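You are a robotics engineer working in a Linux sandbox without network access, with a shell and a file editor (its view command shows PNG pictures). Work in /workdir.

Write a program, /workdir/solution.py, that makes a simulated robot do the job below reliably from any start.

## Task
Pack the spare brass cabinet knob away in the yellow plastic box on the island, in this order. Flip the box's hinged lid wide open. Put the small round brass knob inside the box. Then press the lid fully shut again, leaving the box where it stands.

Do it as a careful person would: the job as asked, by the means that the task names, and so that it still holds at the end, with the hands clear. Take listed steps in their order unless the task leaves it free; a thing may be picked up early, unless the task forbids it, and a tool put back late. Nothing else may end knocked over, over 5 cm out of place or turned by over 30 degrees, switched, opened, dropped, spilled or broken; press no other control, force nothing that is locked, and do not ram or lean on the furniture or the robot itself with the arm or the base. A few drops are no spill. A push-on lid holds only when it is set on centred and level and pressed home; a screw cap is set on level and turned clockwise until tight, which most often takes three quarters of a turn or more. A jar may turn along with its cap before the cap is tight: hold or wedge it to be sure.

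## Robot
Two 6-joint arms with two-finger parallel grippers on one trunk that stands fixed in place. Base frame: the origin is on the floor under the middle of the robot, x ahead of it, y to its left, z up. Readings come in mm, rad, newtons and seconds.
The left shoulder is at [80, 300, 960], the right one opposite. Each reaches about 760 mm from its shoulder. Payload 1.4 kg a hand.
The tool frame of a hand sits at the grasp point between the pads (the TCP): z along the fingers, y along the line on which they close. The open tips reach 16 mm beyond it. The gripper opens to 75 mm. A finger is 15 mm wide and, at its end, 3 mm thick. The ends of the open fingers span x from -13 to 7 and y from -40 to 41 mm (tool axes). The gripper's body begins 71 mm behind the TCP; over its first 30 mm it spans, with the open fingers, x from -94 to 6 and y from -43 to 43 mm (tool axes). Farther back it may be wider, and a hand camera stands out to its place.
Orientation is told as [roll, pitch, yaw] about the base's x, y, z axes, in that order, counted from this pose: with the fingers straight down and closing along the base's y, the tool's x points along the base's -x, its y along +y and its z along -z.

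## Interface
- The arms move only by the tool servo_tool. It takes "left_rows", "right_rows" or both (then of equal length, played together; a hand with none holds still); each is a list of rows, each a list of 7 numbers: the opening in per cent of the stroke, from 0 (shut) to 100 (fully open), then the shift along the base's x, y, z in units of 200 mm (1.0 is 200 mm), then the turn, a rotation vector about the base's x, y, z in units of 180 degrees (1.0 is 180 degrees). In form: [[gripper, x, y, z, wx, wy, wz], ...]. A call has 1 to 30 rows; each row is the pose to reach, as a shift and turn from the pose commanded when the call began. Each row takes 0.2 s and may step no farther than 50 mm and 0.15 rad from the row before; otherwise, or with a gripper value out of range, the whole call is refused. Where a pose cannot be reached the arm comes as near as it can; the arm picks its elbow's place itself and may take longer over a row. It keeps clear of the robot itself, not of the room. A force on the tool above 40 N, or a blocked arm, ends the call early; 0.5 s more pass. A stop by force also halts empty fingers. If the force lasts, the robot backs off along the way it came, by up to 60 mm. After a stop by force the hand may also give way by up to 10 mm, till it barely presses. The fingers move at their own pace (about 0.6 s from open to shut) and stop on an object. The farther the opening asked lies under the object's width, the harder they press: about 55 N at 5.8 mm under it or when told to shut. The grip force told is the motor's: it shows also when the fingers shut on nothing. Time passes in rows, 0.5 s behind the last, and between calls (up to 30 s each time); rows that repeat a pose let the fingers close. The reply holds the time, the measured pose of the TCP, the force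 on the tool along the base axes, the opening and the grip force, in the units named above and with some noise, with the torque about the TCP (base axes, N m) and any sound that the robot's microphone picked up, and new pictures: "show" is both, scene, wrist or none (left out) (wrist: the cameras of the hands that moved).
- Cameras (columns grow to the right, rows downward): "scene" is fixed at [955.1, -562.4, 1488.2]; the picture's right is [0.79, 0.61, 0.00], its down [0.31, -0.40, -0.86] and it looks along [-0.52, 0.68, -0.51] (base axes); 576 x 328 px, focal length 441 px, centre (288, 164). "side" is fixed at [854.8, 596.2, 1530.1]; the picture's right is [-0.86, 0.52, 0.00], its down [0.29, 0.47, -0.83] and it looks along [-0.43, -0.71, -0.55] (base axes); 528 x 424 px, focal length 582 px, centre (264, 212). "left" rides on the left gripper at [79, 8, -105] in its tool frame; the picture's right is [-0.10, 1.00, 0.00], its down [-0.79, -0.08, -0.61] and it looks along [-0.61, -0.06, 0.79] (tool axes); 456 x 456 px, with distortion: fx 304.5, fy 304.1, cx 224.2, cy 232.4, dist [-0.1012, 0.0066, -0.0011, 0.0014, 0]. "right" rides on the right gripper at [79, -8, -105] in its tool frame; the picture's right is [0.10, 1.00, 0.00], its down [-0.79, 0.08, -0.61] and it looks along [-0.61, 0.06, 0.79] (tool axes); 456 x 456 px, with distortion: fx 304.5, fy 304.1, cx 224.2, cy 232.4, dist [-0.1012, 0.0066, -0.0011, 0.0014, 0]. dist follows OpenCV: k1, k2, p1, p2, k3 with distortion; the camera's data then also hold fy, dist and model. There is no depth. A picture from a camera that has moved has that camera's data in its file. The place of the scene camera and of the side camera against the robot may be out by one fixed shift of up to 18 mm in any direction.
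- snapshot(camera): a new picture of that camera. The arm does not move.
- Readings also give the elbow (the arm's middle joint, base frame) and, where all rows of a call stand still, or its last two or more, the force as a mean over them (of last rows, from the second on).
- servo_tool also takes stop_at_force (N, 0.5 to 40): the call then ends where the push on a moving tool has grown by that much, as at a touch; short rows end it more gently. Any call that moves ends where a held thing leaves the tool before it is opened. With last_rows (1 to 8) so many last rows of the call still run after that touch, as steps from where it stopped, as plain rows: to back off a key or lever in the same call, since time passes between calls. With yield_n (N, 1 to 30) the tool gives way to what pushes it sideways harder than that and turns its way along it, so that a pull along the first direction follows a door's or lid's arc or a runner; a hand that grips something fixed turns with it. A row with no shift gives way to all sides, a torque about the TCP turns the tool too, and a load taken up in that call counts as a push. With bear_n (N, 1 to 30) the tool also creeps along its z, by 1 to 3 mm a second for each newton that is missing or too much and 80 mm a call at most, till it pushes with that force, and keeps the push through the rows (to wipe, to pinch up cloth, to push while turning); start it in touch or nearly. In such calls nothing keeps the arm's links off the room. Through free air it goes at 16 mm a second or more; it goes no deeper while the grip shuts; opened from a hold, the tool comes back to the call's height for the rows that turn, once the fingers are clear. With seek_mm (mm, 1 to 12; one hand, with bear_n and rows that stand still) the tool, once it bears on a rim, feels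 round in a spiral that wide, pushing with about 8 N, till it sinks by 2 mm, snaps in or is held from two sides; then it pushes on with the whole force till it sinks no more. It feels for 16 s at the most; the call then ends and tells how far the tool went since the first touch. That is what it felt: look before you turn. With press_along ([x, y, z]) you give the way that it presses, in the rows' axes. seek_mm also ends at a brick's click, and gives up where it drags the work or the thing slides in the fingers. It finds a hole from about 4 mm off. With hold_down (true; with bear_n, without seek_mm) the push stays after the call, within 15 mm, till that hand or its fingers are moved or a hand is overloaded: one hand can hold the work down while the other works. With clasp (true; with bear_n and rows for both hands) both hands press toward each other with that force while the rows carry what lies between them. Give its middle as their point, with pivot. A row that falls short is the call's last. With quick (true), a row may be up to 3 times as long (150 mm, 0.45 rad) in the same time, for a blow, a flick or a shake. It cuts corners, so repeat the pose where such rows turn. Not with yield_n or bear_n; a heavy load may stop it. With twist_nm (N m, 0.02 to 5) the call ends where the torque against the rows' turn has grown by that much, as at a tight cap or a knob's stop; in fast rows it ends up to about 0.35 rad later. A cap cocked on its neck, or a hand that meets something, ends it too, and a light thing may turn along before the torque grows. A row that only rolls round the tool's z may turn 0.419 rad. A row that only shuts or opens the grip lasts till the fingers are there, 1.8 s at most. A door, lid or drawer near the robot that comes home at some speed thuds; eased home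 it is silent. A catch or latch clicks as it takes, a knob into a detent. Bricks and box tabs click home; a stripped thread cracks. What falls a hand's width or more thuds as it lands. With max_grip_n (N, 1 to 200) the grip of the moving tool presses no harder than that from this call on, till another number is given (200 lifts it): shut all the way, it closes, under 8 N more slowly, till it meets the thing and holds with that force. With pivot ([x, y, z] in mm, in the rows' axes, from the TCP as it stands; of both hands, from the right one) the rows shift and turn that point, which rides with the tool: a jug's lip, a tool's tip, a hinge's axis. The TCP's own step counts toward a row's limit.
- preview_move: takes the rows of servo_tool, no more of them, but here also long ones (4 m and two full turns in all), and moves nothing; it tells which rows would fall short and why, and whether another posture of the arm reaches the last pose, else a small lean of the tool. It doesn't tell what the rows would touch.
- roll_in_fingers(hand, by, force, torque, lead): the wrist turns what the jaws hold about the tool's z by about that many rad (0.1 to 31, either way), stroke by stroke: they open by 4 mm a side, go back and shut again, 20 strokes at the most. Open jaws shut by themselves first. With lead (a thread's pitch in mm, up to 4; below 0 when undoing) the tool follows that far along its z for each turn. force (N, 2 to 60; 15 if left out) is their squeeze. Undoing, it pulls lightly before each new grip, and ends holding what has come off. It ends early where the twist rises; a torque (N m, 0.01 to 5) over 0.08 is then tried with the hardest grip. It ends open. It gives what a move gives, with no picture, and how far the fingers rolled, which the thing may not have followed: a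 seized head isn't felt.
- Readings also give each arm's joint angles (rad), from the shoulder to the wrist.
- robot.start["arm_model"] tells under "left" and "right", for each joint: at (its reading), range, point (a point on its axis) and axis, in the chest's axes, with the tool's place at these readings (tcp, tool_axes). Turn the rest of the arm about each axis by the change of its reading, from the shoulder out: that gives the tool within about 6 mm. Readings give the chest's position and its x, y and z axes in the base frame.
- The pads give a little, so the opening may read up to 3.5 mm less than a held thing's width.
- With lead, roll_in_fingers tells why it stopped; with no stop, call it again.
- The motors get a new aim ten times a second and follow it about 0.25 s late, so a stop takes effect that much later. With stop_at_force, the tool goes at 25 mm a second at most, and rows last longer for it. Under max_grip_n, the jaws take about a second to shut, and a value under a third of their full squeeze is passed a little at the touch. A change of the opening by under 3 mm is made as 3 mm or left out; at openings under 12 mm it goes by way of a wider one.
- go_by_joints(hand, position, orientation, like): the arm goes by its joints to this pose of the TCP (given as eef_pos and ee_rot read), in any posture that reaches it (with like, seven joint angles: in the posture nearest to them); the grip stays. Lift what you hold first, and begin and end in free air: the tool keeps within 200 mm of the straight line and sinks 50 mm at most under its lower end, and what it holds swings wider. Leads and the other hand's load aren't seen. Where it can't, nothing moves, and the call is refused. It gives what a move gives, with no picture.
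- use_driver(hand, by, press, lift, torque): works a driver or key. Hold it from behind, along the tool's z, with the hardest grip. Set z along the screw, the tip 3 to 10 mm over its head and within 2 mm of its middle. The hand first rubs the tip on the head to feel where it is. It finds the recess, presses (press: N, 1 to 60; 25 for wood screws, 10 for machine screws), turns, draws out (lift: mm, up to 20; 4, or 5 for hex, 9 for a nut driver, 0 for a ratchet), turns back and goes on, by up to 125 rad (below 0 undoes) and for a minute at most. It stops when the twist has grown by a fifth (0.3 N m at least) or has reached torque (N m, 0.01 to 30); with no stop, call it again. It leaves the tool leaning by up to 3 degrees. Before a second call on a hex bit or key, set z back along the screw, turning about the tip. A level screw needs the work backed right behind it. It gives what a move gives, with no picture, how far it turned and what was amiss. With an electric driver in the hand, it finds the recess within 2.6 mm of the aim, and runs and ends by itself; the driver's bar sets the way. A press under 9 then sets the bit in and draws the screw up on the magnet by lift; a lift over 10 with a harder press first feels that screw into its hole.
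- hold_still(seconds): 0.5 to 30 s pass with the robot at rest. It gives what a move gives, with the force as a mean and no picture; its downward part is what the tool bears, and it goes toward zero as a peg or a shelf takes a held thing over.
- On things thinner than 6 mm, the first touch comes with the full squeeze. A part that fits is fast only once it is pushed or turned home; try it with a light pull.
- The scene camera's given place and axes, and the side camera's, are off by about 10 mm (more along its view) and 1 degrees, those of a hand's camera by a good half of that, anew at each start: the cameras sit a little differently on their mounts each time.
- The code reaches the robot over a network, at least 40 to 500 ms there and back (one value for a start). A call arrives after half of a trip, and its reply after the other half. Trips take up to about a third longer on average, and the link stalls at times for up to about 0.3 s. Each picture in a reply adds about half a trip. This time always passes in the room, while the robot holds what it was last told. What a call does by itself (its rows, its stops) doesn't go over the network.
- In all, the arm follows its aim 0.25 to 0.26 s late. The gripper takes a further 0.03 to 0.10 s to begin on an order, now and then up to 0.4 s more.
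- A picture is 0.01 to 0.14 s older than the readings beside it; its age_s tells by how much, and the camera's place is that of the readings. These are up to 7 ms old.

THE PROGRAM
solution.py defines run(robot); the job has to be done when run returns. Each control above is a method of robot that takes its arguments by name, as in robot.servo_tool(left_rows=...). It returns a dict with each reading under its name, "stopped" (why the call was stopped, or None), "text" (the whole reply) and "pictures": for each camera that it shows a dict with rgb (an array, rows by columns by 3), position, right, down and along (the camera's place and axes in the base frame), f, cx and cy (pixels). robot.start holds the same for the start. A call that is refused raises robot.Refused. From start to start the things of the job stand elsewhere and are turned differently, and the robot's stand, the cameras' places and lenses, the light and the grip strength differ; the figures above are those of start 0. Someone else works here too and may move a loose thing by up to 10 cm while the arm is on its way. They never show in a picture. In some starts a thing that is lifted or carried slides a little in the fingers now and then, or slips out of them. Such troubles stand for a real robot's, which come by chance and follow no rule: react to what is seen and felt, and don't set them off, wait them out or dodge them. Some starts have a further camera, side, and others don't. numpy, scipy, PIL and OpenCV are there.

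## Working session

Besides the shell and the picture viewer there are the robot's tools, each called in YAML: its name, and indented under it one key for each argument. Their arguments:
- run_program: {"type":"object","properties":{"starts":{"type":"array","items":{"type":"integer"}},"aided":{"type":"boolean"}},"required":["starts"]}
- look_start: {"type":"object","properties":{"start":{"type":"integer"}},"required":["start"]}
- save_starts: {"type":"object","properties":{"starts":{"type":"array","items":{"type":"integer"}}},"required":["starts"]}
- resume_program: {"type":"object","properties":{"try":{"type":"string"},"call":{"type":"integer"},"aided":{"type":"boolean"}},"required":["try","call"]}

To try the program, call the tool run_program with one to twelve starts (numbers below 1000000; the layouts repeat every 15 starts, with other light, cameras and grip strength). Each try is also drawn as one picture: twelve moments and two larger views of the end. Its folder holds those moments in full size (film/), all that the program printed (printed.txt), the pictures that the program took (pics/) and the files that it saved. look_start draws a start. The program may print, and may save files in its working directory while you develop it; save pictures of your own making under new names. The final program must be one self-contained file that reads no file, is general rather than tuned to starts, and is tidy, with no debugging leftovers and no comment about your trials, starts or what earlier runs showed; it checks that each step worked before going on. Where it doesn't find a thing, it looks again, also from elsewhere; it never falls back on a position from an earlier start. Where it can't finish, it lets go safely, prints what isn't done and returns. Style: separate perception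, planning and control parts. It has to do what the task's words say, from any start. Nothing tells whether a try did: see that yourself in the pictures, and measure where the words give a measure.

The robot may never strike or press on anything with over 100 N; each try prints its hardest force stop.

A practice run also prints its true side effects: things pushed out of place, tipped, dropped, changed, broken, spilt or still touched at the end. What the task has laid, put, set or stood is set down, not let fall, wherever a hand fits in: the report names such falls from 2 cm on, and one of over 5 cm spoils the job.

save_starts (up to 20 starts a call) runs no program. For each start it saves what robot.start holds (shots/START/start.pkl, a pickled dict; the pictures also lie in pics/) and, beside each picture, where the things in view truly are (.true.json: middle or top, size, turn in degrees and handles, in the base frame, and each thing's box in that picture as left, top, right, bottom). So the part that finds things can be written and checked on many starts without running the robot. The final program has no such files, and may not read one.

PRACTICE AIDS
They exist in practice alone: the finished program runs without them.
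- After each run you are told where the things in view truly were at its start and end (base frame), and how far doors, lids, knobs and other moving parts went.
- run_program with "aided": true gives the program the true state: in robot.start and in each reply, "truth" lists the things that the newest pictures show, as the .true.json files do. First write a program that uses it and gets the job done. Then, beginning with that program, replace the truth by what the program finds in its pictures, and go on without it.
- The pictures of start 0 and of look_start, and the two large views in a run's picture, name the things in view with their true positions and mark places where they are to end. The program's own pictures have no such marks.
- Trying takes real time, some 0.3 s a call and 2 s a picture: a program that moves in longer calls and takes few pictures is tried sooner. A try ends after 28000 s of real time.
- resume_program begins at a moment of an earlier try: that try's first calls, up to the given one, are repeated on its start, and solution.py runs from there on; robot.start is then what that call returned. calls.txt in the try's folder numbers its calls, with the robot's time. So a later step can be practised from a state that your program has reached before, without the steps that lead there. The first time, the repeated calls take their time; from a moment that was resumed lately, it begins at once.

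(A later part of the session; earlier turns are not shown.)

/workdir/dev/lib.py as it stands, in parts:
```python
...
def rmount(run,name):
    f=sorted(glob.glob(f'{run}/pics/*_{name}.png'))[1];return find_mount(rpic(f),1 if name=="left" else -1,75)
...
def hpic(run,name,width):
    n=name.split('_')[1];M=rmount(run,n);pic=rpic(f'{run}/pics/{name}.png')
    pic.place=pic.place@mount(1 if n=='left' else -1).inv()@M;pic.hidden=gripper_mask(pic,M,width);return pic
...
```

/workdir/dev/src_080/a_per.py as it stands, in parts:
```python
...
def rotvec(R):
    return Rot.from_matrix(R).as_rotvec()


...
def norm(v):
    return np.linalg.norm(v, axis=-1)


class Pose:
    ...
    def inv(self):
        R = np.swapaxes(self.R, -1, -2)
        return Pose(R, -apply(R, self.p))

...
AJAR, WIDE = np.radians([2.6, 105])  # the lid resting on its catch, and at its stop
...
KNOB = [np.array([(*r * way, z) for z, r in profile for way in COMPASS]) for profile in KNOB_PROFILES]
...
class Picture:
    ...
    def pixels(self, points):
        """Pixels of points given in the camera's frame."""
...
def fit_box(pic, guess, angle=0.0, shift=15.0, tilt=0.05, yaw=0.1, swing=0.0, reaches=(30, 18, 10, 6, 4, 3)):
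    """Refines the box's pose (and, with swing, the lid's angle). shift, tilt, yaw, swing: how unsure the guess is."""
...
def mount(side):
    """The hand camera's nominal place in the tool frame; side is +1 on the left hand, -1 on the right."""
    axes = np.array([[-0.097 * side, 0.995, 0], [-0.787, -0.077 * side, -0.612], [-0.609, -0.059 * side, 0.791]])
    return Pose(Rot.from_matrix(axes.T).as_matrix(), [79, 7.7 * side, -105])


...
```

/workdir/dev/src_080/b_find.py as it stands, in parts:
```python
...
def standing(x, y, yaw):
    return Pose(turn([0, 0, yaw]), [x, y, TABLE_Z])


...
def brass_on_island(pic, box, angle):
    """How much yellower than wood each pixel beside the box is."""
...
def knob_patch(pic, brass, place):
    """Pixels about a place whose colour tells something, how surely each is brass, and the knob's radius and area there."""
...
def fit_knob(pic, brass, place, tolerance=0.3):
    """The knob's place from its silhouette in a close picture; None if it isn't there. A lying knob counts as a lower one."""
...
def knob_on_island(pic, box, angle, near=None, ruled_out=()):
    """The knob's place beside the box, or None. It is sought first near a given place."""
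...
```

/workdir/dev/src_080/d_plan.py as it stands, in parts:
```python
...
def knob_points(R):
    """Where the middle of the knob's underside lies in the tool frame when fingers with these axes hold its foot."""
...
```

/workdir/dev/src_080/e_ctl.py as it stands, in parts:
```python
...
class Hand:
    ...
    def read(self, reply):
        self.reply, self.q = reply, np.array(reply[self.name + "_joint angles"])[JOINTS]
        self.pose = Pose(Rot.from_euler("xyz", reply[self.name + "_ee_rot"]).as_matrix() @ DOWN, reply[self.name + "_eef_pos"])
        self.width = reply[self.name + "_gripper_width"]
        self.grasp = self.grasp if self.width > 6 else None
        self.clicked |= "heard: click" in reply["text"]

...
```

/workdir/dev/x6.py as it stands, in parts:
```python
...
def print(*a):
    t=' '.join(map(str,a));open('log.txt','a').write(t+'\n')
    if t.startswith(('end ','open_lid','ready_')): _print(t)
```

View /workdir/dev/m.png

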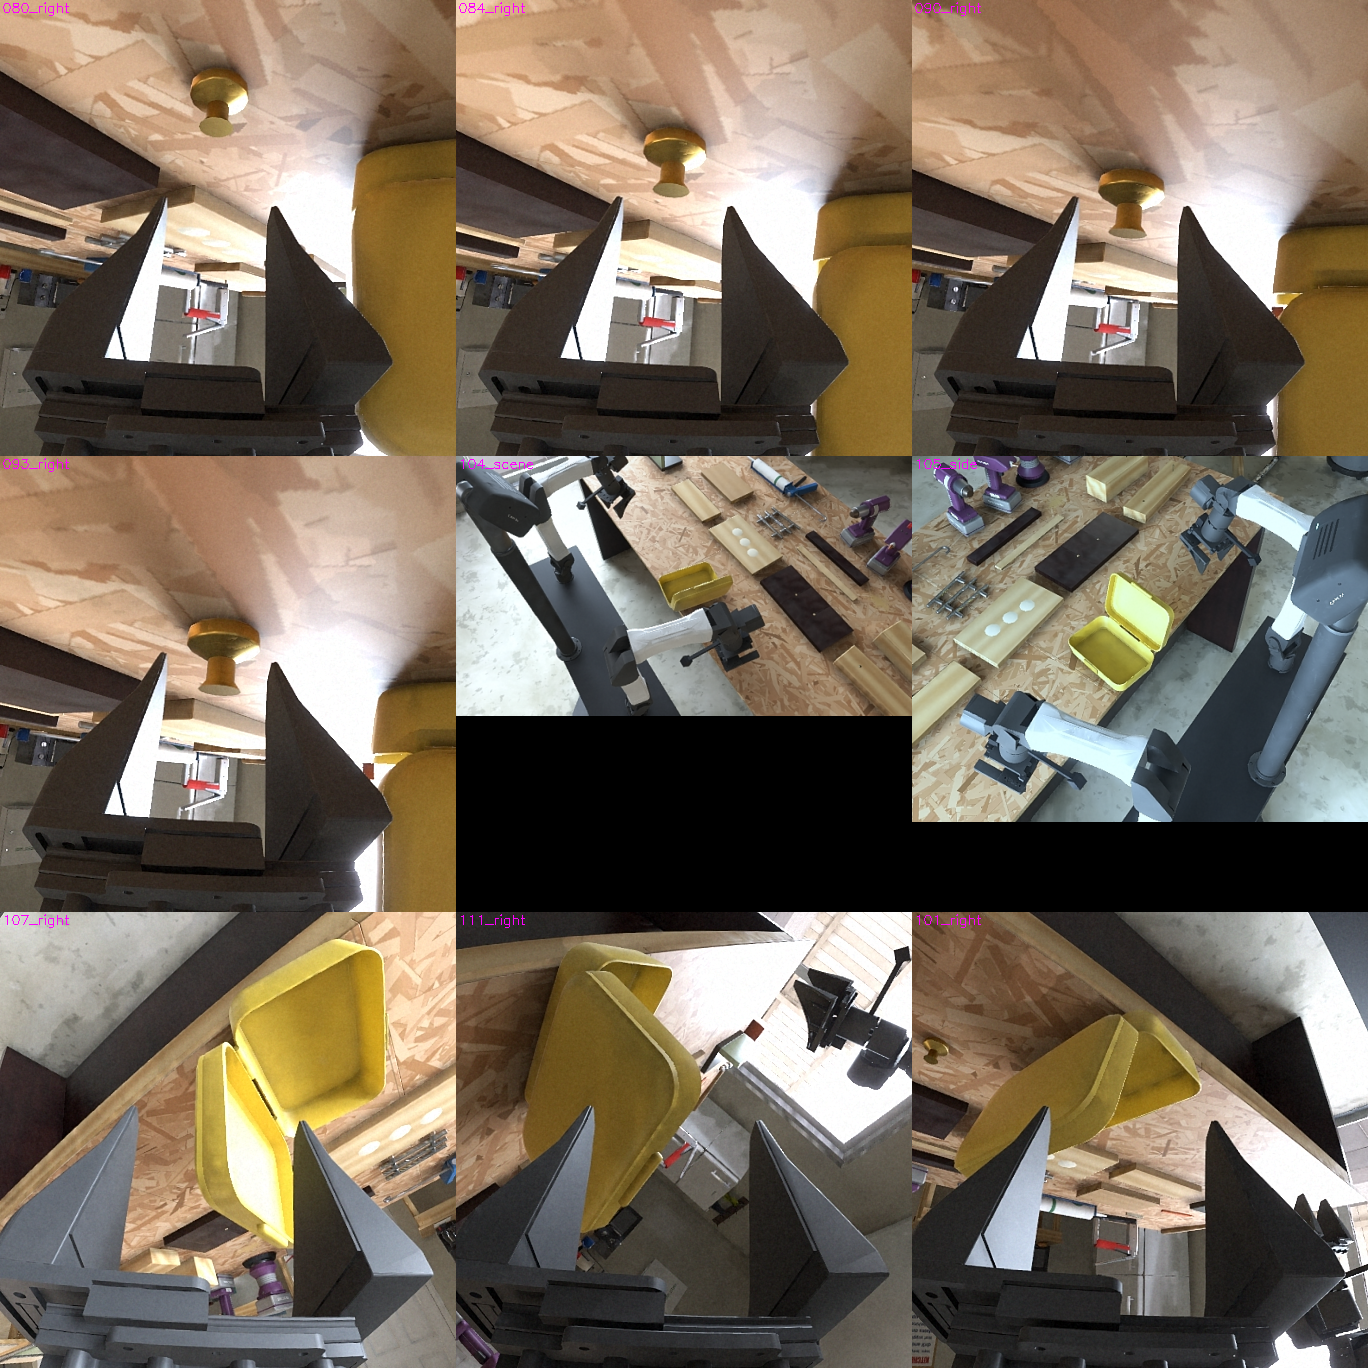

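```bash
cd /workdir; awk '$1>125 && $1<160' runs/084_start139/trace.txt | sed 's/qc-q \[[^]]*\]//' | cut -c1-210; grep -h "  inside" runs/0[5-8]*/log.txt | awk '{print $2}' | sort -n | tr '\n' ' '; grep -ln "inbox.pkl" dev/*.py; grep -n "knob" runs/084_start139/log.txt | head
```

```text
128.5 l n14 cmd-pose [-1.6  1.2  2.9] goal-pose [ 3.7 -0.7  3.1]  F [ 0.8  0.3 -0.8] q [-0.2, -0.03, 1.65, 1.27, 1.58, 0.01]  |box -7,0,1 0d lid 105.0
130.6 r n6 cmd-pose [-1.1  0.4  3.6] goal-pose [ 1.5 -1.6 -1.5]  F [ 1.1 -0.9 -0.5] q [0.19, -0.2, 1.52, 1.4, 1.56, -0.0]  |box -7,0,1 0d lid 105.0
138.0 r n6 cmd-pose [2.9 0.8 1.8] goal-pose [-2.1  1.3  1.4]  F [-6.7  0.3 -5. ] q [0.02, 0.1, 1.41, 1.25, 1.15, -0.35]  |box -7,0,1 0d lid 105.0
142.8 r n16 cmd-pose [ 1.5  0.1 -7.6] goal-pose [ 2.  -1.2  0.7]  F [ 0.8 -0.7  0.5] q [0.01, 0.68, 0.99, 1.12, 1.12, -0.41]  |box -7,0,1 0d lid 105.0
145.5 r n5 cmd-pose [1.1 0.4 6.1] goal-pose [ 1.6 -0.7  4. ]  F [9.9 0.3 3.1] q [0.09, 0.67, 1.02, 1.0, 1.15, -0.68]  |box -7,0,1 0d lid 105.0
148.1 r n6 cmd-pose [-0.3 -1.5  0.7] goal-pose [-0.3  1.4  1.7]  F [-5.4  0.4 -0.5] q [0.09, 0.66, 1.19, 0.84, 1.15, -0.69]  |box -7,0,1 0d lid 105.0
149.4 r n3 cmd-pose [-0.1  1.4  2.7] goal-pose [-0.4 -1.  -2.3]  F [-2.   0.  -1.3] q [0.09, 0.66, 1.17, 0.85, 1.15, -0.69]  |box -7,0,1 0d lid 105.0
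150.6 r n3 cmd-pose [-0.8 -1.2 -0.2] goal-pose [-0.5  0.8 -0.2]  F [ 4.4 -0.2  1.6] q [0.09, 0.66, 1.18, 0.84, 1.15, -0.69]  |box -7,0,1 0d lid 105.0
152.5 r n3 cmd-pose [-1.3 -1.3 -5.9] goal-pose [-0.1  1.1  2.4]  F [-0.4 -0.2  1. ] q [0.09, 0.69, 1.22, 0.78, 1.15, -0.69]  |box -7,0,1 0d lid 105.0
153.8 r n3 cmd-pose [-0.6  1.9  6. ] goal-pose [ 0.6 -0.3  5.8]  F [ 1.8  0.5 -0.2] q [0.09, 0.69, 1.24, 0.77, 1.15, -0.69]  |box -7,0,1 0d lid 105.0
155.0 r n3 cmd-pose [1.6 1.3 8.7] goal-pose [ 0.4 -0.9 -2.5]  F [ 3.2  0.2 -0.4] q [0.09, 0.68, 1.22, 0.78, 1.15, -0.69]  |box -7,0,1 0d lid 105.0
156.3 r n3 cmd-pose [-0.5 -1.6 -5.8] goal-pose [0.5 0.6 1.7]  F [0.8 0.7 0.6] q [0.09, 0.68, 1.24, 0.77, 1.15, -0.69]  |box -7,0,1 0d lid 105.0
157.9 r n2 cmd-pose [ 1.  -0.6 -4.6] goal-pose [-2.7 -2.4 -3. ]  F [-6.1 -0.9 -0.6] q [0.11, 0.72, 1.18, 0.78, 1.16, -0.68]  |box -7,0,1 0d lid 105.0
159.2 r n3 cmd-pose [-1.2 -1.   2.5] goal-pose [-1.5 -0.  -0.3]  F [ 5.5  0.7 -0.3] q [0.1, 0.71, 1.19, 0.77, 1.16, -0.67]  |box -7,0,1 0d lid 105.0
0.05 0.05 0.05 0.05 0.05 0.05 0.05 0.05 0.05 0.06 0.06 0.06 0.06 0.06 0.06 0.06 0.06 0.06 0.06 0.06 0.06 0.07 0.07 0.07 0.07 0.07 0.07 0.08 0.08 0.08 0.08 0.08 0.09 0.09 0.09 0.09 0.09 0.09 0.09 0.1 0.1 0.1 0.1 0.11 0.11 0.11 0.11 0.11 0.11 0.11 0.11 0.11 0.11 0.12 0.12 0.12 0.12 0.12 0.12 0.15 0.17 0.18 0.19 0.19 0.19 0.19 0.19 0.19 0.2 0.2 0.2 0.2 0.2 0.2 0.2 0.21 0.21 0.21 0.22 0.22 0.23 0.23 0.23 0.24 0.24 0.24 0.24 0.24 0.24 0.25 0.25 0.25 0.25 0.25 0.25 0.26 0.26 0.26 0.26 0.26 0.26 0.27 0.27 0.27 0.27 0.27 0.28 0.28 0.28 0.28 0.28 0.29 0.29 0.29 0.29 0.29 0.29 0.29 0.29 0.3 0.3 0.3 0.3 0.3 0.3 0.3 0.3 0.3 0.3 0.3 0.3 0.31 0.31 0.31 0.31 0.31 0.31 0.31 0.31 0.31 0.31 0.31 0.32 0.32 0.33 0.33 0.33 0.34 0.34 0.34 0.34 0.34 0.34 0.35 0.36 0.36 0.36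 0.36 0.36 0.37 0.37 0.37 0.37 0.37 0.37 0.38 0.38 0.38 0.39 0.39 0.39 0.4 0.4 0.4 0.4 0.4 0.4 0.41 0.41 0.41 0.41 0.41 0.41 0.42 0.43 0.45 0.45 0.46 0.47 0.47 0.48 0.49 0.49 0.53 dev/p11.py
dev/p12.py
dev/s32.py
dev/s33.py
dev/s34.py
dev/s36.py
dev/s38.py
13:== ready_knob 39.2
34:  at knob [-2.9 -1.  20.1]  |box -7,0,1 0d lid 105.0
35:  at knob [-7.5 -8.4  3.4]  |box -7,0,1 0d lid 105.0
36:  at knob [ 2.   0.4 -0.3]  |box -7,0,1 0d lid 105.0
38:pack_knob: the fingers missed the knob
45:== pack_knob 187.4
66:Done: the knob is in the box and the lid is latched.
```

```bash
cd /workdir; sed -n '/^def plan_backstop/,$p' src/d_plan.py | sed -n '20,330p'
```

```text
            if not keep.any():
                continue
            poses, wall, top, q, room, W, T = (a[keep] for a in (poses, wall, top, q, room, W, T))
            force, torque = Backstop(poses, opening, wall, top, skew).load(15, 10)
            sent = q + arm.give(q, box.R @ force, wall, torque @ box.R.T)
            lead, room = norm(arm.forward(sent).p - (box @ poses).p), np.minimum(room, arm.room(sent) + 0.03)
            closing = (10 * (T[:, 0] - HINGE[0]) + 15 * np.maximum(W[:, 2] - HINGE[2], 0)) / (LIP_OUT - HINGE[0])
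            gap = np.minimum(*(gap_between(arm_balls(arm, mine, opening), theirs) for mine, theirs in zip((q, sent), other)))
            rating = (5 * np.minimum(room, 0.15) + 10 * np.minimum(room - 0.04, 0) - 0.004 * lead - 0.15 * closing - 4 * abs(skew)
                      - 0.015 * np.maximum(40 - gap, 0) - 0.02 * np.maximum(35 - arm.spare(q), 0))
            k = rating.argmax()
            best = max(best, (rating[k], Backstop(poses[k], opening, wall[k], top[k], skew)), key=lambda pair: pair[0])
            if rating[k] > 0.1:
                break
    return best


def plan_unlatching(arms, box):
    """Ways to unlatch the lid, best first: the name of the prying arm, its pry and the other arm's backstop."""
    ways = []
    for name, other in (("left", "right"), ("right", "left")):
        for side in (1, -1):
            arm = arms[name]
            rating, pry = plan_pry(arm, box, side)
            if pry:
                more, backstop = plan_backstop(arms[other], box, pry, arm)
                if backstop:
                    ways.append((rating + more, name, pry, backstop))
    return sorted(ways, key=lambda way: -way[0])


class Way:
    """Places (box frame) that a point of the tool passes while the tool keeps its axes."""

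    def __init__(self, R, point, places, rating):
        self.poses, self.point, self.places, self.rating = [holding(R, point, place) for place in places], point, places, rating


def all_axes(arm, box, place, headings, tilts, rolls):
    """Tool axes in the box frame, with headings counted from the arm's own direction to a place."""
    toward = np.degrees(np.arctan2(*(box @ np.asarray(place, float) - arm.points[0])[1::-1]))
    return box.R.T @ aim(*grid(toward + np.asarray(headings), tilts, rolls))


def plan_way(arm, box, R, points, places, opening, angles, liking=0.0, fingers=3.0, ground=BOARDS, load=None):
    """Picks from a stack of tool axes those with which the arm passes all places best.

    The lid stands at one of angles at each place. The fingers behind their tips keep the distance fingers from the box,
    and the hand keeps above the height ground. load is a force that the arm has to give at the last place.
    """
    points, places = np.broadcast_to(points, (len(R), 3)), np.broadcast_to(places, (len(R),) + np.shape(places)[-2:])
    q = arm.solve(box @ holding(R[:, None], points[:, None], places))
    room = arm.room(q).min(1)
    rating = liking + 5 * np.minimum(room, 0.2) - 0.02 * np.maximum(35 - arm.spare(q).min(1), 0)
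    if load is not None:
        sent = q[:, -1] + arm.give(q[:, -1], box.R @ load, points)
        rating += 10 * np.minimum(arm.room(sent), 0) - 0.005 * norm(arm.forward(sent).p - arm.forward(q[:, -1]).p)
    best = np.argsort(-np.where(room > 0.03, rating, -np.inf))[:min((room > 0.03).sum(), 1500)]
    if not len(best):
        return None
    blades, clear, low = finger_points(opening, np.arange(12, 69, 7)), np.inf, np.inf
    for k, angle in enumerate(angles):
        P, r = arm_balls(arm, q[best, k], opening)
        P, r, F = box.inv() @ P[:, 32:], r[32:], box.inv() @ arm.forward(q[best, k]) @ blades
        clear = np.minimum(clear, np.minimum((box_distance(P, angle) - r).min(1), box_distance(F, angle).min(1) + 8 - fingers))
        low = np.minimum(low, (P[..., 2] - r).min(1) - ground)
    rating = rating[best] + 0.04 * np.minimum(clear, 20) + 0.02 * np.minimum(low, 20) - 99 * ((clear < 8) | (low < 0))
    k, i = rating.argmax(), best[rating.argmax()]
    return Way(R[i], points[i], places[i], rating[k]) if rating[k] > -50 else None


def around_hinge(degrees, radius):
    return HINGE + radius * np.array([np.cos(np.radians(degrees)), 0, np.sin(np.radians(degrees))])


def best_of(ways):
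    return max(filter(None, ways), key=lambda way: way.rating, default=None)


def plan_opening(arm, box):
    """The lower fingertip comes up under the lip, slips under the rim and pushes the lid over its dead point."""
    yaw, tilt, side = grid(np.arange(-40, 41, 5), np.arange(56, 77, 2), [1, -1])
    points = np.c_[-6.5 * side * np.clip(-yaw / 10, -1, 1), side * OPEN / 2, np.full(len(yaw), 16)]
    arc = [(12, 125), (20, 123), (30, 122), (45, 119), (60, 116), (78, 114), (95, 113), (113, 113)]
    places = [(92, 0, 43), (72, 0, 42), (67, 0, 46), (60, 0, 50), (55, 0, 56)] + [around_hinge(*a) for a in arc]
    liking = -0.015 * np.abs(yaw) - 0.01 * (tilt - 66) ** 2
    return plan_way(arm, box, aim(180 + yaw, tilt, -90 * side), points, places, OPEN, [AJAR], liking)


def plan_closing(arm, box):
    """The shut fingers reach behind the open lid and draw it forward until it tips."""
    R = all_axes(arm, box, [-120, 0, 0], np.arange(-90, 91, 12), np.arange(20, 101, 10), np.arange(-180, 180, 30))
    angles, ways = np.radians([105, 105, 105, 92, 78, 64, 52]), []
    for gap in (8, 18, 30):
        for x, y in ((25, 0), (15, -60), (15, 60), (35, -72), (35, 72)):
            places = np.array([lid_pose(a) @ np.array([x, y, TOP + gap]) for a in angles])
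            places[:2] += 10 * lid_pose(WIDE).R[:, 2]
            places = places - R[:, None, :, 2] * np.r_[45, np.zeros(6)][:, None]
            ways.append(plan_way(arm, box, R, [0, 0, 16], places, 0, angles, -0.02 * gap - 0.002 * abs(y), fingers=0))
        if best_of(ways) and best_of(ways).rating > 1:
            break
    return best_of(ways)


def plan_pressing(arm, box):
    """The shut fingers press on the lid's top, near its front."""
    R = all_axes(arm, box, [40, 0, 0], np.arange(-40, 41, 10), np.arange(0, 61, 5), np.arange(-90, 91, 30))
    corners = finger_points(0, [0])
    points = corners[(R[:, 2] @ corners.T).argmin(1)] * [1, 0, 1]
    return plan_way(arm, box, R, points, [(40, 0, TOP + 30), (40, 0, TOP)], 0, [AJAR, 0], load=[0, 0, -28])


def plan_nudging(arm, box, move, touch, out):
    """The shut fingers come against a wall whose normal is out, go along with a move of the box, and leave it."""
    corners = finger_points(0, [0])
    near = touch + out * np.array([[30], [14], [0]]) + [[0, 0, 55], [0, 0, 0], [0, 0, 0]]
    R = all_axes(arm, box, touch, np.arange(-90, 91, 10), np.arange(30, 86, 5), np.arange(-180, 180, 30))
    square = np.minimum(-R[:, :, 2] @ out, -R[:, :, 2] @ move.R @ out)
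    R, square = R[square > 0.1], square[square > 0.1]
    return plan_way(arm, box, R, corners[(out @ R @ corners.T).argmin(1)], np.vstack([near, move @ near[::-1]]),
                    0, [0, 0, 0], np.minimum(square, 0.6), fingers=-3, ground=BOARDS + 6)


def plan_sliding(arms, box, move):
    """A way for each hand, to take the box between them and slide it to a pose of its own frame."""
    pairs = []
    for across, half, along in ((0, HALF_DEPTH, 52), (0, HALF_DEPTH, -52), (1, HALF_LENGTH, 30), (1, HALF_LENGTH, -30)):
        left, middle = np.eye(3)[across] * np.copysign(1, box.R[1, across]), np.eye(3)[1 - across] * along + [0, 0, 36]
        pairs.append([plan_nudging(arm, box, move, middle + arm.side * (half - 1) * left, arm.side * left)
                      for arm in arms.values()])
    return max(filter(all, pairs), key=lambda ways: min(way.rating for way in ways), default=None)


def ease(arms, box):
    """How well the arms reach all that has to be done to the lid of a box standing so."""
    ratings = [best_of(planner(arm, box) for arm in arms.values()) for planner in (plan_opening, plan_closing, plan_pressing)]
    ways = all(ratings) and plan_unlatching(arms, box)
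    return min(ways[0][0], *(np.array([way.rating for way in ratings]) - [0.7, 0.2, 0])) if ways else -np.inf


def plan_stand(arms, box, knob, edge):
    """The pose nearest to the box's own in which its lid can be worked with ease, or None."""
    inward = unit((sum(arm.points[0] for arm in arms.values()) / 2 - box.p) * [1, 1, 0])
    changes = zip(*grid([0, -12, 12, -22, 22, -32, 32, -42, 42], [0, 35, 70]))
    for degrees, pull in sorted(changes, key=lambda change: np.hypot(change[0] / 30, change[1] / 45))[1:]:
        goal = box.turned([0, 0, np.radians(degrees)], box.p).shifted(pull * inward)
        free = (not pull or goal.p[0] > edge + 80) and outside_wall(goal.inv() @ knob) > 35
        if free and all(plan_sliding(arms, a, a.inv() @ b) for a, b in ((box, goal), (goal, box))) and ease(arms, goal) > 0.5:
            return goal


KNOB_HOLD, KNOB_GAP = 14.0, 48.0  # the fingertips' height on the knob, and their opening around it
CARRY = 60.0  # the height of the knob's underside on its way
FLOOR_SPOTS = np.array(grid([-25, 0, 25], [-56, -28, 0, 28, 56], [FLOOR])).T


def knob_points(R):
    """Where the middle of the knob's underside lies in the tool frame when fingers with these axes hold its foot."""
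    lowest = np.where(R[:, 2, :1] > 0, [-6.5, 0, 16], [6.5, 0, 16])
    along = R[:, 2] * [1, 0, 1]
    middle = [-0.42, 0, -0.92] - R[:, 2, :1] * [0.5, 0, 0]  # from the fingertip to the middle of the pad's level section
    depth = (24.5 - KNOB_HOLD + ((lowest - [0, 0, 16]) * along).sum(1)) / (along * middle).sum(1)
    return np.array([0, 0, 16]) + middle * depth[:, None] - 24.5 * R[:, 2]


def level_axes(arm, box, place):
    """Tool axes whose jaws close about level."""
    R = all_axes(arm, box, place, np.arange(-80, 81, 8), np.arange(2, 61, 3), np.arange(-90, 91, 8) + 2)
    return R[(np.abs(R[:, 2, 1]) < 0.17) & (R[:, 2, 0] < 0.2)]


def plan_picking(arm, box, knob, angle):
    """The fingers come down on either side of the knob at this place of the box frame; aslant, if it is far off."""
    R, inward = level_axes(arm, box, knob), (box.inv() @ arm.points[1] - knob) * [1, 1, 0]
    far = norm(inward) > 620 and outside_wall(knob + 25 * unit(inward)) > 30
    places = knob + ([0, 0, 1] + 0.5 * far * unit(inward)) * np.array([[CARRY], [30], [0]])
    hidden = sum(hidden_by_box(holding(R, knob_points(R), place) @ mount(arm.side).p, knob, angle) for place in places)
    liking = -R[:, 2, 2] - 4 * np.abs(R[:, 2, 1]) - 0.6 * hidden
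    return plan_way(arm, box, R, knob_points(R), places, KNOB_GAP, [angle] * 3, liking, fingers=5, ground=4)


def plan_placing(arm, box, picking, spots=FLOOR_SPOTS, angle=WIDE):
    """The knob, held as it was picked, goes down onto the best of these spots of the box frame."""
    R, ways = level_axes(arm, box, spots.mean(0)), []
    lean = np.arccos(np.clip(R[:, 2] @ picking.poses[0].R[2], -1, 1))
    R, lean = R[lean < 0.8], lean[lean < 0.8]
    rise = np.maximum(16 * np.sin(lean) - 4, 0)[:, None, None] * [0, 0, 1]
    for spot in spots:
        places = np.array([[*spot[:2], z] for z in (CARRY, 30, spot[2])]) + rise
        liking = -1.2 * lean - 4 * np.abs(R[:, 2, 1]) - 0.004 * norm((spot - spots.mean(0)) * [2, 1, 0])
        ways.append(plan_way(arm, box, R, picking.point, places, 35, [angle] * 3, liking, fingers=6, ground=7))
    return best_of(ways)


def plan_packing(arms, box, knob):
    """Which arm best takes the knob from a place into the open box: a rating, its name, and its two ways."""
    plans = [(-np.inf, None, None, None)]
    for name, arm in arms.items():
        picking = plan_picking(arm, box, knob, WIDE)
        placing = picking and plan_placing(arm, box, picking)
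        if placing:
            plans.append((min(picking.rating - 1, placing.rating), name, picking, placing))
    return max(plans, key=lambda plan: plan[0])


def plan_relay(arms, box, knob, angle, edge):
    """Like plan_packing, but the ways lead to a spot on the island from where the knob is easier to pack."""
    xs = min(edge + 85, box.p[0]) + np.array([0, 35, 70])
    spots = box.inv() @ np.array(grid(xs, box.p[1] + np.array([-260, -200, -150, 150, 200]), [box.p[2]])).T
    spots = spots[box_distance(spots[:, None] + [0, 0, 1] * np.array([[20], [110], [170]]), WIDE).min(1) > 55]
    plans = [(-np.inf, None, None, None)]
    for name, arm in arms.items():
        picking = plan_picking(arm, box, knob, angle)
        for spot in spots if picking else []:
            placing = plan_placing(arm, box, picking, spot[None], angle)
            if placing and placing.rating > plans[-1][0]:
                rating = min(picking.rating - 1, placing.rating, plan_packing(arms, box, spot)[0]) - 0.001 * norm(spot - knob)
                plans = sorted(plans + [(rating, name, picking, placing)], key=lambda plan: plan[0])
    return plans[-1]


def clearance(arm, q, width, box, angle, other):
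    """How far an arm keeps from the table with what lies on it, the box and the other arm."""
    P, r = arm_balls(arm, q, width)
    table = (P[..., 2] - r).min(-1) - box.p[2] - BOARDS
    return np.minimum(np.minimum(table, (box_distance(box.inv() @ P, angle) - r).min(-1)), gap_between((P, r), other) - 20)


def plan_route(arm, first, last, width, box, angle, other, edge=None):
    """Joint angles to pass between two postures, so that the arm keeps clear. A load also keeps low and beyond x = edge."""
    def raised(q, lift, back, nod):
        pose = arm.forward(q)
        inward = unit((arm.points[0] - pose.p) * [1, 1, 0])
        pose = pose.turned(nod * np.cross([0, 0, 1], inward), pose.p).shifted(back * inward + [0, 0, lift])
        return [arm.well_within(arm.solve(pose))]

    def rate(route):
        path = np.vstack([np.linspace(a, b, 12) for a, b in zip(route, route[1:])])
        clear, tips = clearance(arm, path, width, box, angle, other), arm.forward(path) @ np.array([0, 0, 16.0])
        travel = np.r_[0, np.cumsum(norm(np.diff(tips, axis=0)))]
        wanted = np.minimum(np.minimum(clear[0] + 0.2 * travel, clear[-1] + 0.2 * (travel[-1] - travel)), 40)
        rating = min((clear - wanted).min() + 3, 0) - 0.004 * travel[-1] - 0.3 * len(route)
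        if edge is not None:
            rating -= 0.2 * max(min(edge, tips[0, 0], tips[-1, 0]) - tips[:, 0].min(), 0) + 0.03 * tips[:, 2].max()
        return rating

    lifts = [(50, 0, 0), (10, 80, 0), (100, 0, 0), (100, 80, 0), (170, 0, 0), (170, 70, 0), (170, 160, 0)]
    if edge is not None:
        lifts = [(20, 0, 0)] + lifts[:6] + [(lift, back, nod) for lift in (100, 165) for back in (-50, 0) for nod in (0.45, 0.8)]
    starts, ends = ([[]] + [raised(q, *lift) for lift in lifts] for q in (first, last))
    return max(([first] + a + b + [last] for a in starts for b in ends), key=rate)[1:]


FRONT = np.array([(45, 0, 45), (HALF_DEPTH, -50, 30), (HALF_DEPTH, 50, 30)])  # what has to be seen of the box's front


def plan_view(arm, work, width, box, angle, other, targets, steep=0.45, shunned=()):
    """A posture, as like a working pose as can be, from which the hand's camera sees points of the box frame.

    It aims at the first of them. If that belongs to the box, as much of the box as can be is in view too.
    The camera keeps away from the shunned places.
    """
    q, camera, target = arm.solve(work), mount(arm.side), np.atleast_2d(targets)[0]
    change = np.stack(grid([0], [0], [0], [-0.3, 0, 0.3, 0.6, 0.9], [-0.4, 0, 0.4], [-0.8, -0.4, 0, 0.4, 0.8]), -1)
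    spots = np.stack(grid([-0.3, 0, 0.3], [-0.45, -0.3, -0.15], [1]), -1)
    spots = np.vstack([unit(spots) * d for d in (210, 250, 300, 350)])
    R = np.repeat(arm.forward(q + change).R, len(spots), 0)
    poses = holding(R, np.tile(camera @ spots, (len(change), 1)), box @ target)
    views = arm.solve(poses)
    keep = arm.room(views) > 0.05
    views, cameras = views[keep], poses[keep] @ camera
    if not len(views):
        return None
    X = cameras.inv() @ box @ np.vstack([BASE[::5], lid_pose(angle) @ LID[::8]])
    shown = ((np.abs(X[..., :2]).max(-1) < 0.7 * X[..., 2]) * np.where(X[..., 1] < 0, 1, 0.6)).mean(1)
    eye, rays = unit(cameras.p - box @ target), cameras.inv() @ box @ np.atleast_2d(targets)[1:]
    behind_fingers = ((rays[..., 1] > -0.17 * rays[..., 2]) & (np.abs(rays[..., 0]) > 0.2 * rays[..., 2])).any(1)
    rating = (0.15 * np.minimum(clearance(arm, views, width, box, angle, other), 35) - norm(views - q) - 1.5 * behind_fingers
              + 4 * shown * (outside_wall(target) < 0) - 0.003 * norm(cameras.p - box @ target)
              - 3 * np.maximum(steep - eye[:, 2], 0) - 3 * np.maximum(eye[:, 2] - steep - 0.4, 0)
              - 3 * sum(norm(cameras.p - place) < 80 for place in shunned)
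              - 3 * hidden_by_box(box.inv() @ cameras.p, target, angle))
    return views[rating.argmax()]


def plan_lookout(arm, heading):
    """A high posture from which a hand's camera overlooks the island in this direction (degrees)."""
    return arm.solve(Pose(aim(heading, 24), arm.points[0] * [1, 1, 0] + about([0, 0, 1], np.array(heading)) @ [250, 0, 1100]))
```

```bash
cd /workdir; cat dev/lib.py; awk '$1>158 && $1<175' runs/084_start139/trace.txt | sed 's/qc-q \[[^]]*\]//' | cut -c1-210; grep -n "KNOB\b.*=\|^KNOB" src/a_per.py; cat runs/084_start139/pics/101_right.json | head -c 600; python3 dev/mm.py 084_start139 2 700 090_right 093_right
```

```text
import pickle,json,glob,time,sys
for f in sorted(glob.glob('/workdir/src/[a-d]_*.py')): exec(open(f).read())
np.set_printoptions(suppress=True,precision=2,linewidth=200)
def load(s):
    d=pickle.load(open(f'/workdir/shots/{s}/start.pkl','rb'));T={}
    for f in glob.glob(f'/workdir/shots/{s}/pics/*.true.json'):
        for t in json.load(open(f))['things']: T[t['name']]=t
    b=T['lunch box'];return d,Pose(turn([0,0,np.radians(b['yaw']-90)]),b['centre'][:2]+[890.]),T
def rpic(f):
    d=json.load(open(f[:-4]+'.json'));d['rgb']=cv2.imread(f)[...,::-1];return Picture(d)
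def rmount(run,name):
    f=sorted(glob.glob(f'{run}/pics/*_{name}.png'))[1];return find_mount(rpic(f),1 if name=="left" else -1,75)
def log(*a,**k): print(*[round(float(x),2) if isinstance(x,(float,np.floating)) else x for x in a])
def hpic(run,name,width):
    n=name.split('_')[1];M=rmount(run,n);pic=rpic(f'{run}/pics/{name}.png')
    pic.place=pic.place@mount(1 if n=='left' else -1).inv()@M;pic.hidden=gripper_mask(pic,M,width);return pic
VERBOSE=1
159.2 r n3 cmd-pose [-1.2 -1.   2.5] goal-pose [-1.5 -0.  -0.3]  F [ 5.5  0.7 -0.3] q [0.1, 0.71, 1.19, 0.77, 1.16, -0.67]  |box -7,0,1 0d lid 105.0
162.1 r n5 cmd-pose [ 1.4 -2.2  4.1] goal-pose [ 1.1 -1.2  1.3]  F [ 0.5  0.5 -1.2] q [0.1, 0.71, 1.21, 0.76, 1.15, -0.67]  |box -7,0,1 0d knob 550,-229,903 t0 lid 105.0
163.8 r n3 cmd-pose [ 1.2 -2.   4.3] goal-pose [ 0.9 -1.   1.5]  F [ 5.5 -0.2  1.1] q [0.1, 0.71, 1.21, 0.76, 1.15, -0.67]  |box -7,0,1 0d lid 105.0
166.4 r n10 cmd-pose [ 0.6 -1.7 -3. ] goal-pose [ 0.2 -0.7 -0.7]  F [-7.6 -2.1 -2.1] q [0.1, 0.73, 0.88, 1.06, 1.15, -0.67]  |box -7,0,1 0d lid 105.0
170.1 r n14 cmd-pose [-4.3 -0.6  1.9] goal-pose [1.  0.9 2.1]  F [4.9 0.2 3. ] q [-0.2, -0.03, 1.65, 1.26, 1.58, 0.01]  |box -7,0,1 0d lid 105.0
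174.0 r n11 cmd-pose [ 0.3 -1.2  3.6] goal-pose [ 3.4 -1.9 -1.5]  F [ 0.8 -1.7 -2.7] q [0.63, -0.2, 1.52, 1.4, 1.56, 0.0]  |box -7,0,1 0d lid 105.0
111:KNOB_PROFILES = [[(0, 10.6), (2, 15.3), (6, 15.7), (12.5, 5.6)], [(12.5, 5.6), (22, 5.6)], [(22, 5.6), (25.7, 8.5)]]
113:KNOB = [np.array([(*r * way, z) for z, r in profile for way in COMPASS]) for profile in KNOB_PROFILES]
{"position": [171.0, -227.1, 1164.4], "right": [-0.6621, 0.7488, -0.032], "down": [0.3333, 0.3324, 0.8822], "along": [0.6713, 0.5734, -0.4696], "f": 304.5, "cx": 224.2, "cy": 232.4, "fy": 304.1, "dist": [-0.1012, 0.0066, -0.0011, 0.0014, 0], "model": "radial", "age_s": 0.029}
```

View /workdir/dev/m.png

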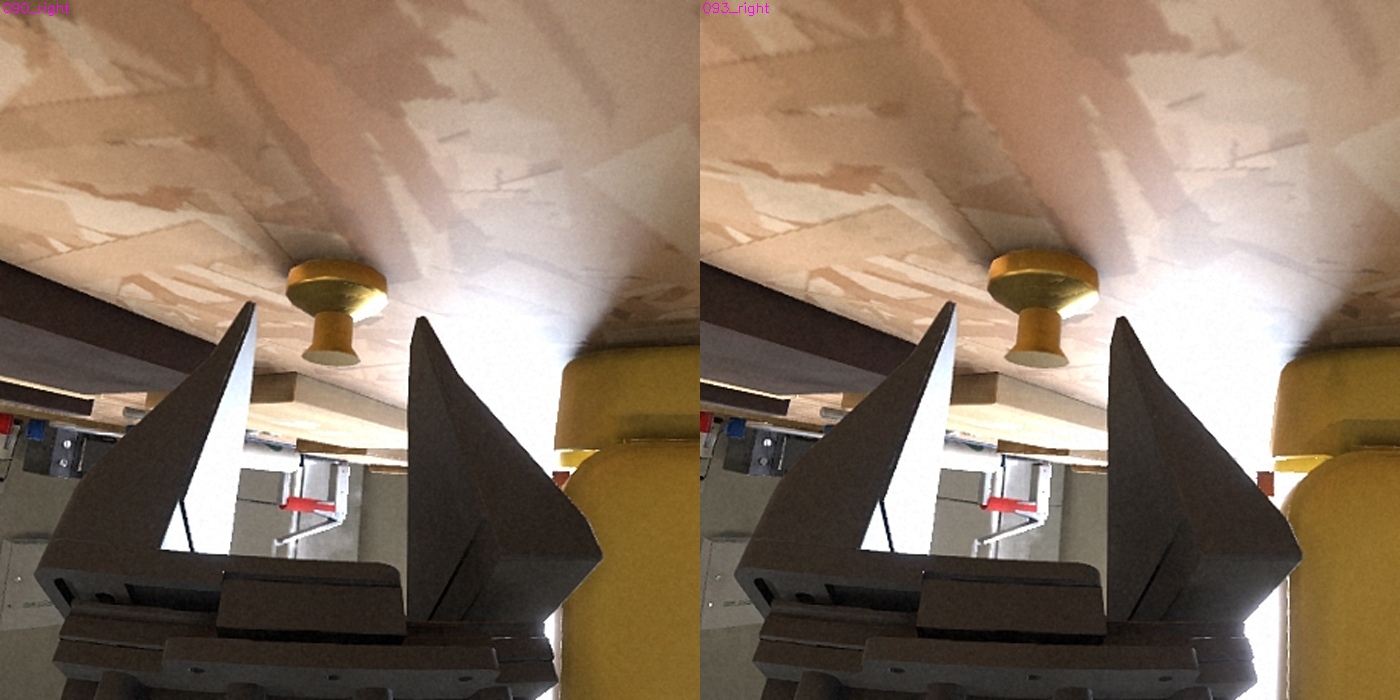

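```bash
cd /workdir; cat > dev/s70.py <<'EOF'
exec(open('/workdir/dev/lib.py').read())
run='runs/084_start139'
box=standing(433,-30,np.radians(80))
M=rmount(run,'right');print('mount',(mount(-1).inv()@M).p,np.degrees(rotvec((mount(-1).inv()@M).R)))
k=np.array([563.5,-203.5,890])
for n in ('077','080','084','090','093'):
    pic=hpic(run,n+'_right',48)
    fit=fit_box(pic,box,WIDE,tilt=0.02,yaw=0.04)
    k2=knob_on_island(pic,fit.pose if fit else box,WIDE,k)
    tool=pic.place@M.inv()
    print(n,k2,'in tool',None if k2 is None else tool.inv()@k2,'cam',pic.place.p,'dist',norm(pic.place.p-k2),'tilt',np.degrees(np.arccos(-tool.R[2,2])), 'pt',knob_points(tool.R[None]))
    k=k2
EOF
python3 dev/s70.py
```

```text
mount [ 3.   -1.89  0.2 ] [-0.  -0.   0.1]
  knob fit 0.06 0.06 [ 564.6  -206.25  884.22] 1.0 2395
077 [ 564.79 -206.29  883.93] in tool [ 4.82 -7.61 94.98] cam [ 442.3  -318.18 1016.98] dist 212.66352290475535 tilt 32.07807658946026 pt [[10.04 -5.87 28.88]]
  knob fit 0.06 0.06 [ 565.07 -207.49  885.32] 1.0 1524
080 [ 565.27 -207.5   885.03] in tool [43.76 -3.5  73.67] cam [ 483.2  -310.04 1009.79] dist 181.15084507297271 tilt 34.71125938642887 pt [[12.85 -0.18 28.63]]
  knob fit 0.07 0.07 [ 568.29 -207.33  883.26] 1.0 1559
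084 [ 568.37 -207.36  883.13] in tool [22.21 -1.57 46.71] cam [ 485.02 -312.54  972.77] dist 161.38623482335592 tilt 35.016387498001926 pt [[12.97  0.01 28.56]]
  knob fit 0.09 0.09 [ 575.24 -199.52  878.13] 1.0 1686
090 [ 575.18 -199.48  878.02] in tool [ 5.56 -0.37 37.97] cam [ 487.71 -312.35  951.06] dist 160.3894397702813 tilt 34.96631647554354 pt [[12.95  0.02 28.57]]
  knob fit 0.07 0.07 [ 575.24 -200.    878.63] 1.0 1643
093 [ 575.16 -199.96  878.49] in tool [13.92  1.29 27.51] cam [ 496.43 -303.84  947.16] dist 147.31797938876227 tilt 35.24119784272895 pt [[13.06  0.08 28.5 ]]
```

```bash
cd /workdir; cat > dev/s71.py <<'EOF'
exec(open('/workdir/dev/lib.py').read())
run='runs/084_start139'
box=standing(433,-30,np.radians(80))
k=np.array([568.,-207,883]);rows=[]
for n in ('080','084','090','093'):
    pic=hpic(run,n+'_right',48)
    brass=brass_on_island(pic,box,WIDE)
    k2=fit_knob(pic,brass,k)
    px,share,radius,area=knob_patch(pic,brass,k)
    c=pic.pixels(pic.place.inv()@(k+[0,0,10])).astype(int);R=70;S=4
    im=cv2.imread(f'{run}/pics/{n}_right.png')
    crop=lambda a:cv2.resize(a[c[1]-R:c[1]+R,c[0]-R:c[0]+R],None,fx=3,fy=3,interpolation=cv2.INTER_NEAREST)
    b=cv2.cvtColor(np.clip(np.nan_to_num(brass)*150+60,0,255).astype(np.uint8),cv2.COLOR_GRAY2BGR)
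    s=np.zeros_like(im);s[...,0]=90
    for (u,v),h in zip(px,share): s[v-1:v+2,u-1:u+2]=255*h
    o=[]
    for a in (im,b,s):
        a=crop(a).copy()
        for kk,col in ((k2,(0,0,255)),(k,(0,255,0))):
            for part in KNOB:
                P=(pic.pixels(pic.place.inv()@(part+kk))-c+R+0.5)*3
                cv2.polylines(a,[cv2.convexHull(P.astype(np.int32))],True,col,1)
        o.append(a)
    rows.append(np.vstack(o))
cv2.imwrite('dev/m.png',np.hstack(rows))
EOF
python3 dev/s71.py
```

```text
  knob fit 0.06 0.06 [ 565.11 -207.43  885.24] 1.0 1349
  knob fit 0.07 0.07 [ 568.68 -206.85  882.84] 1.0 1238
  knob fit 0.1 0.1 [ 575.83 -198.79  877.65] 1.0 1350
  knob fit 0.07 0.07 [ 574.9  -200.44  878.93] 1.0 1493
```

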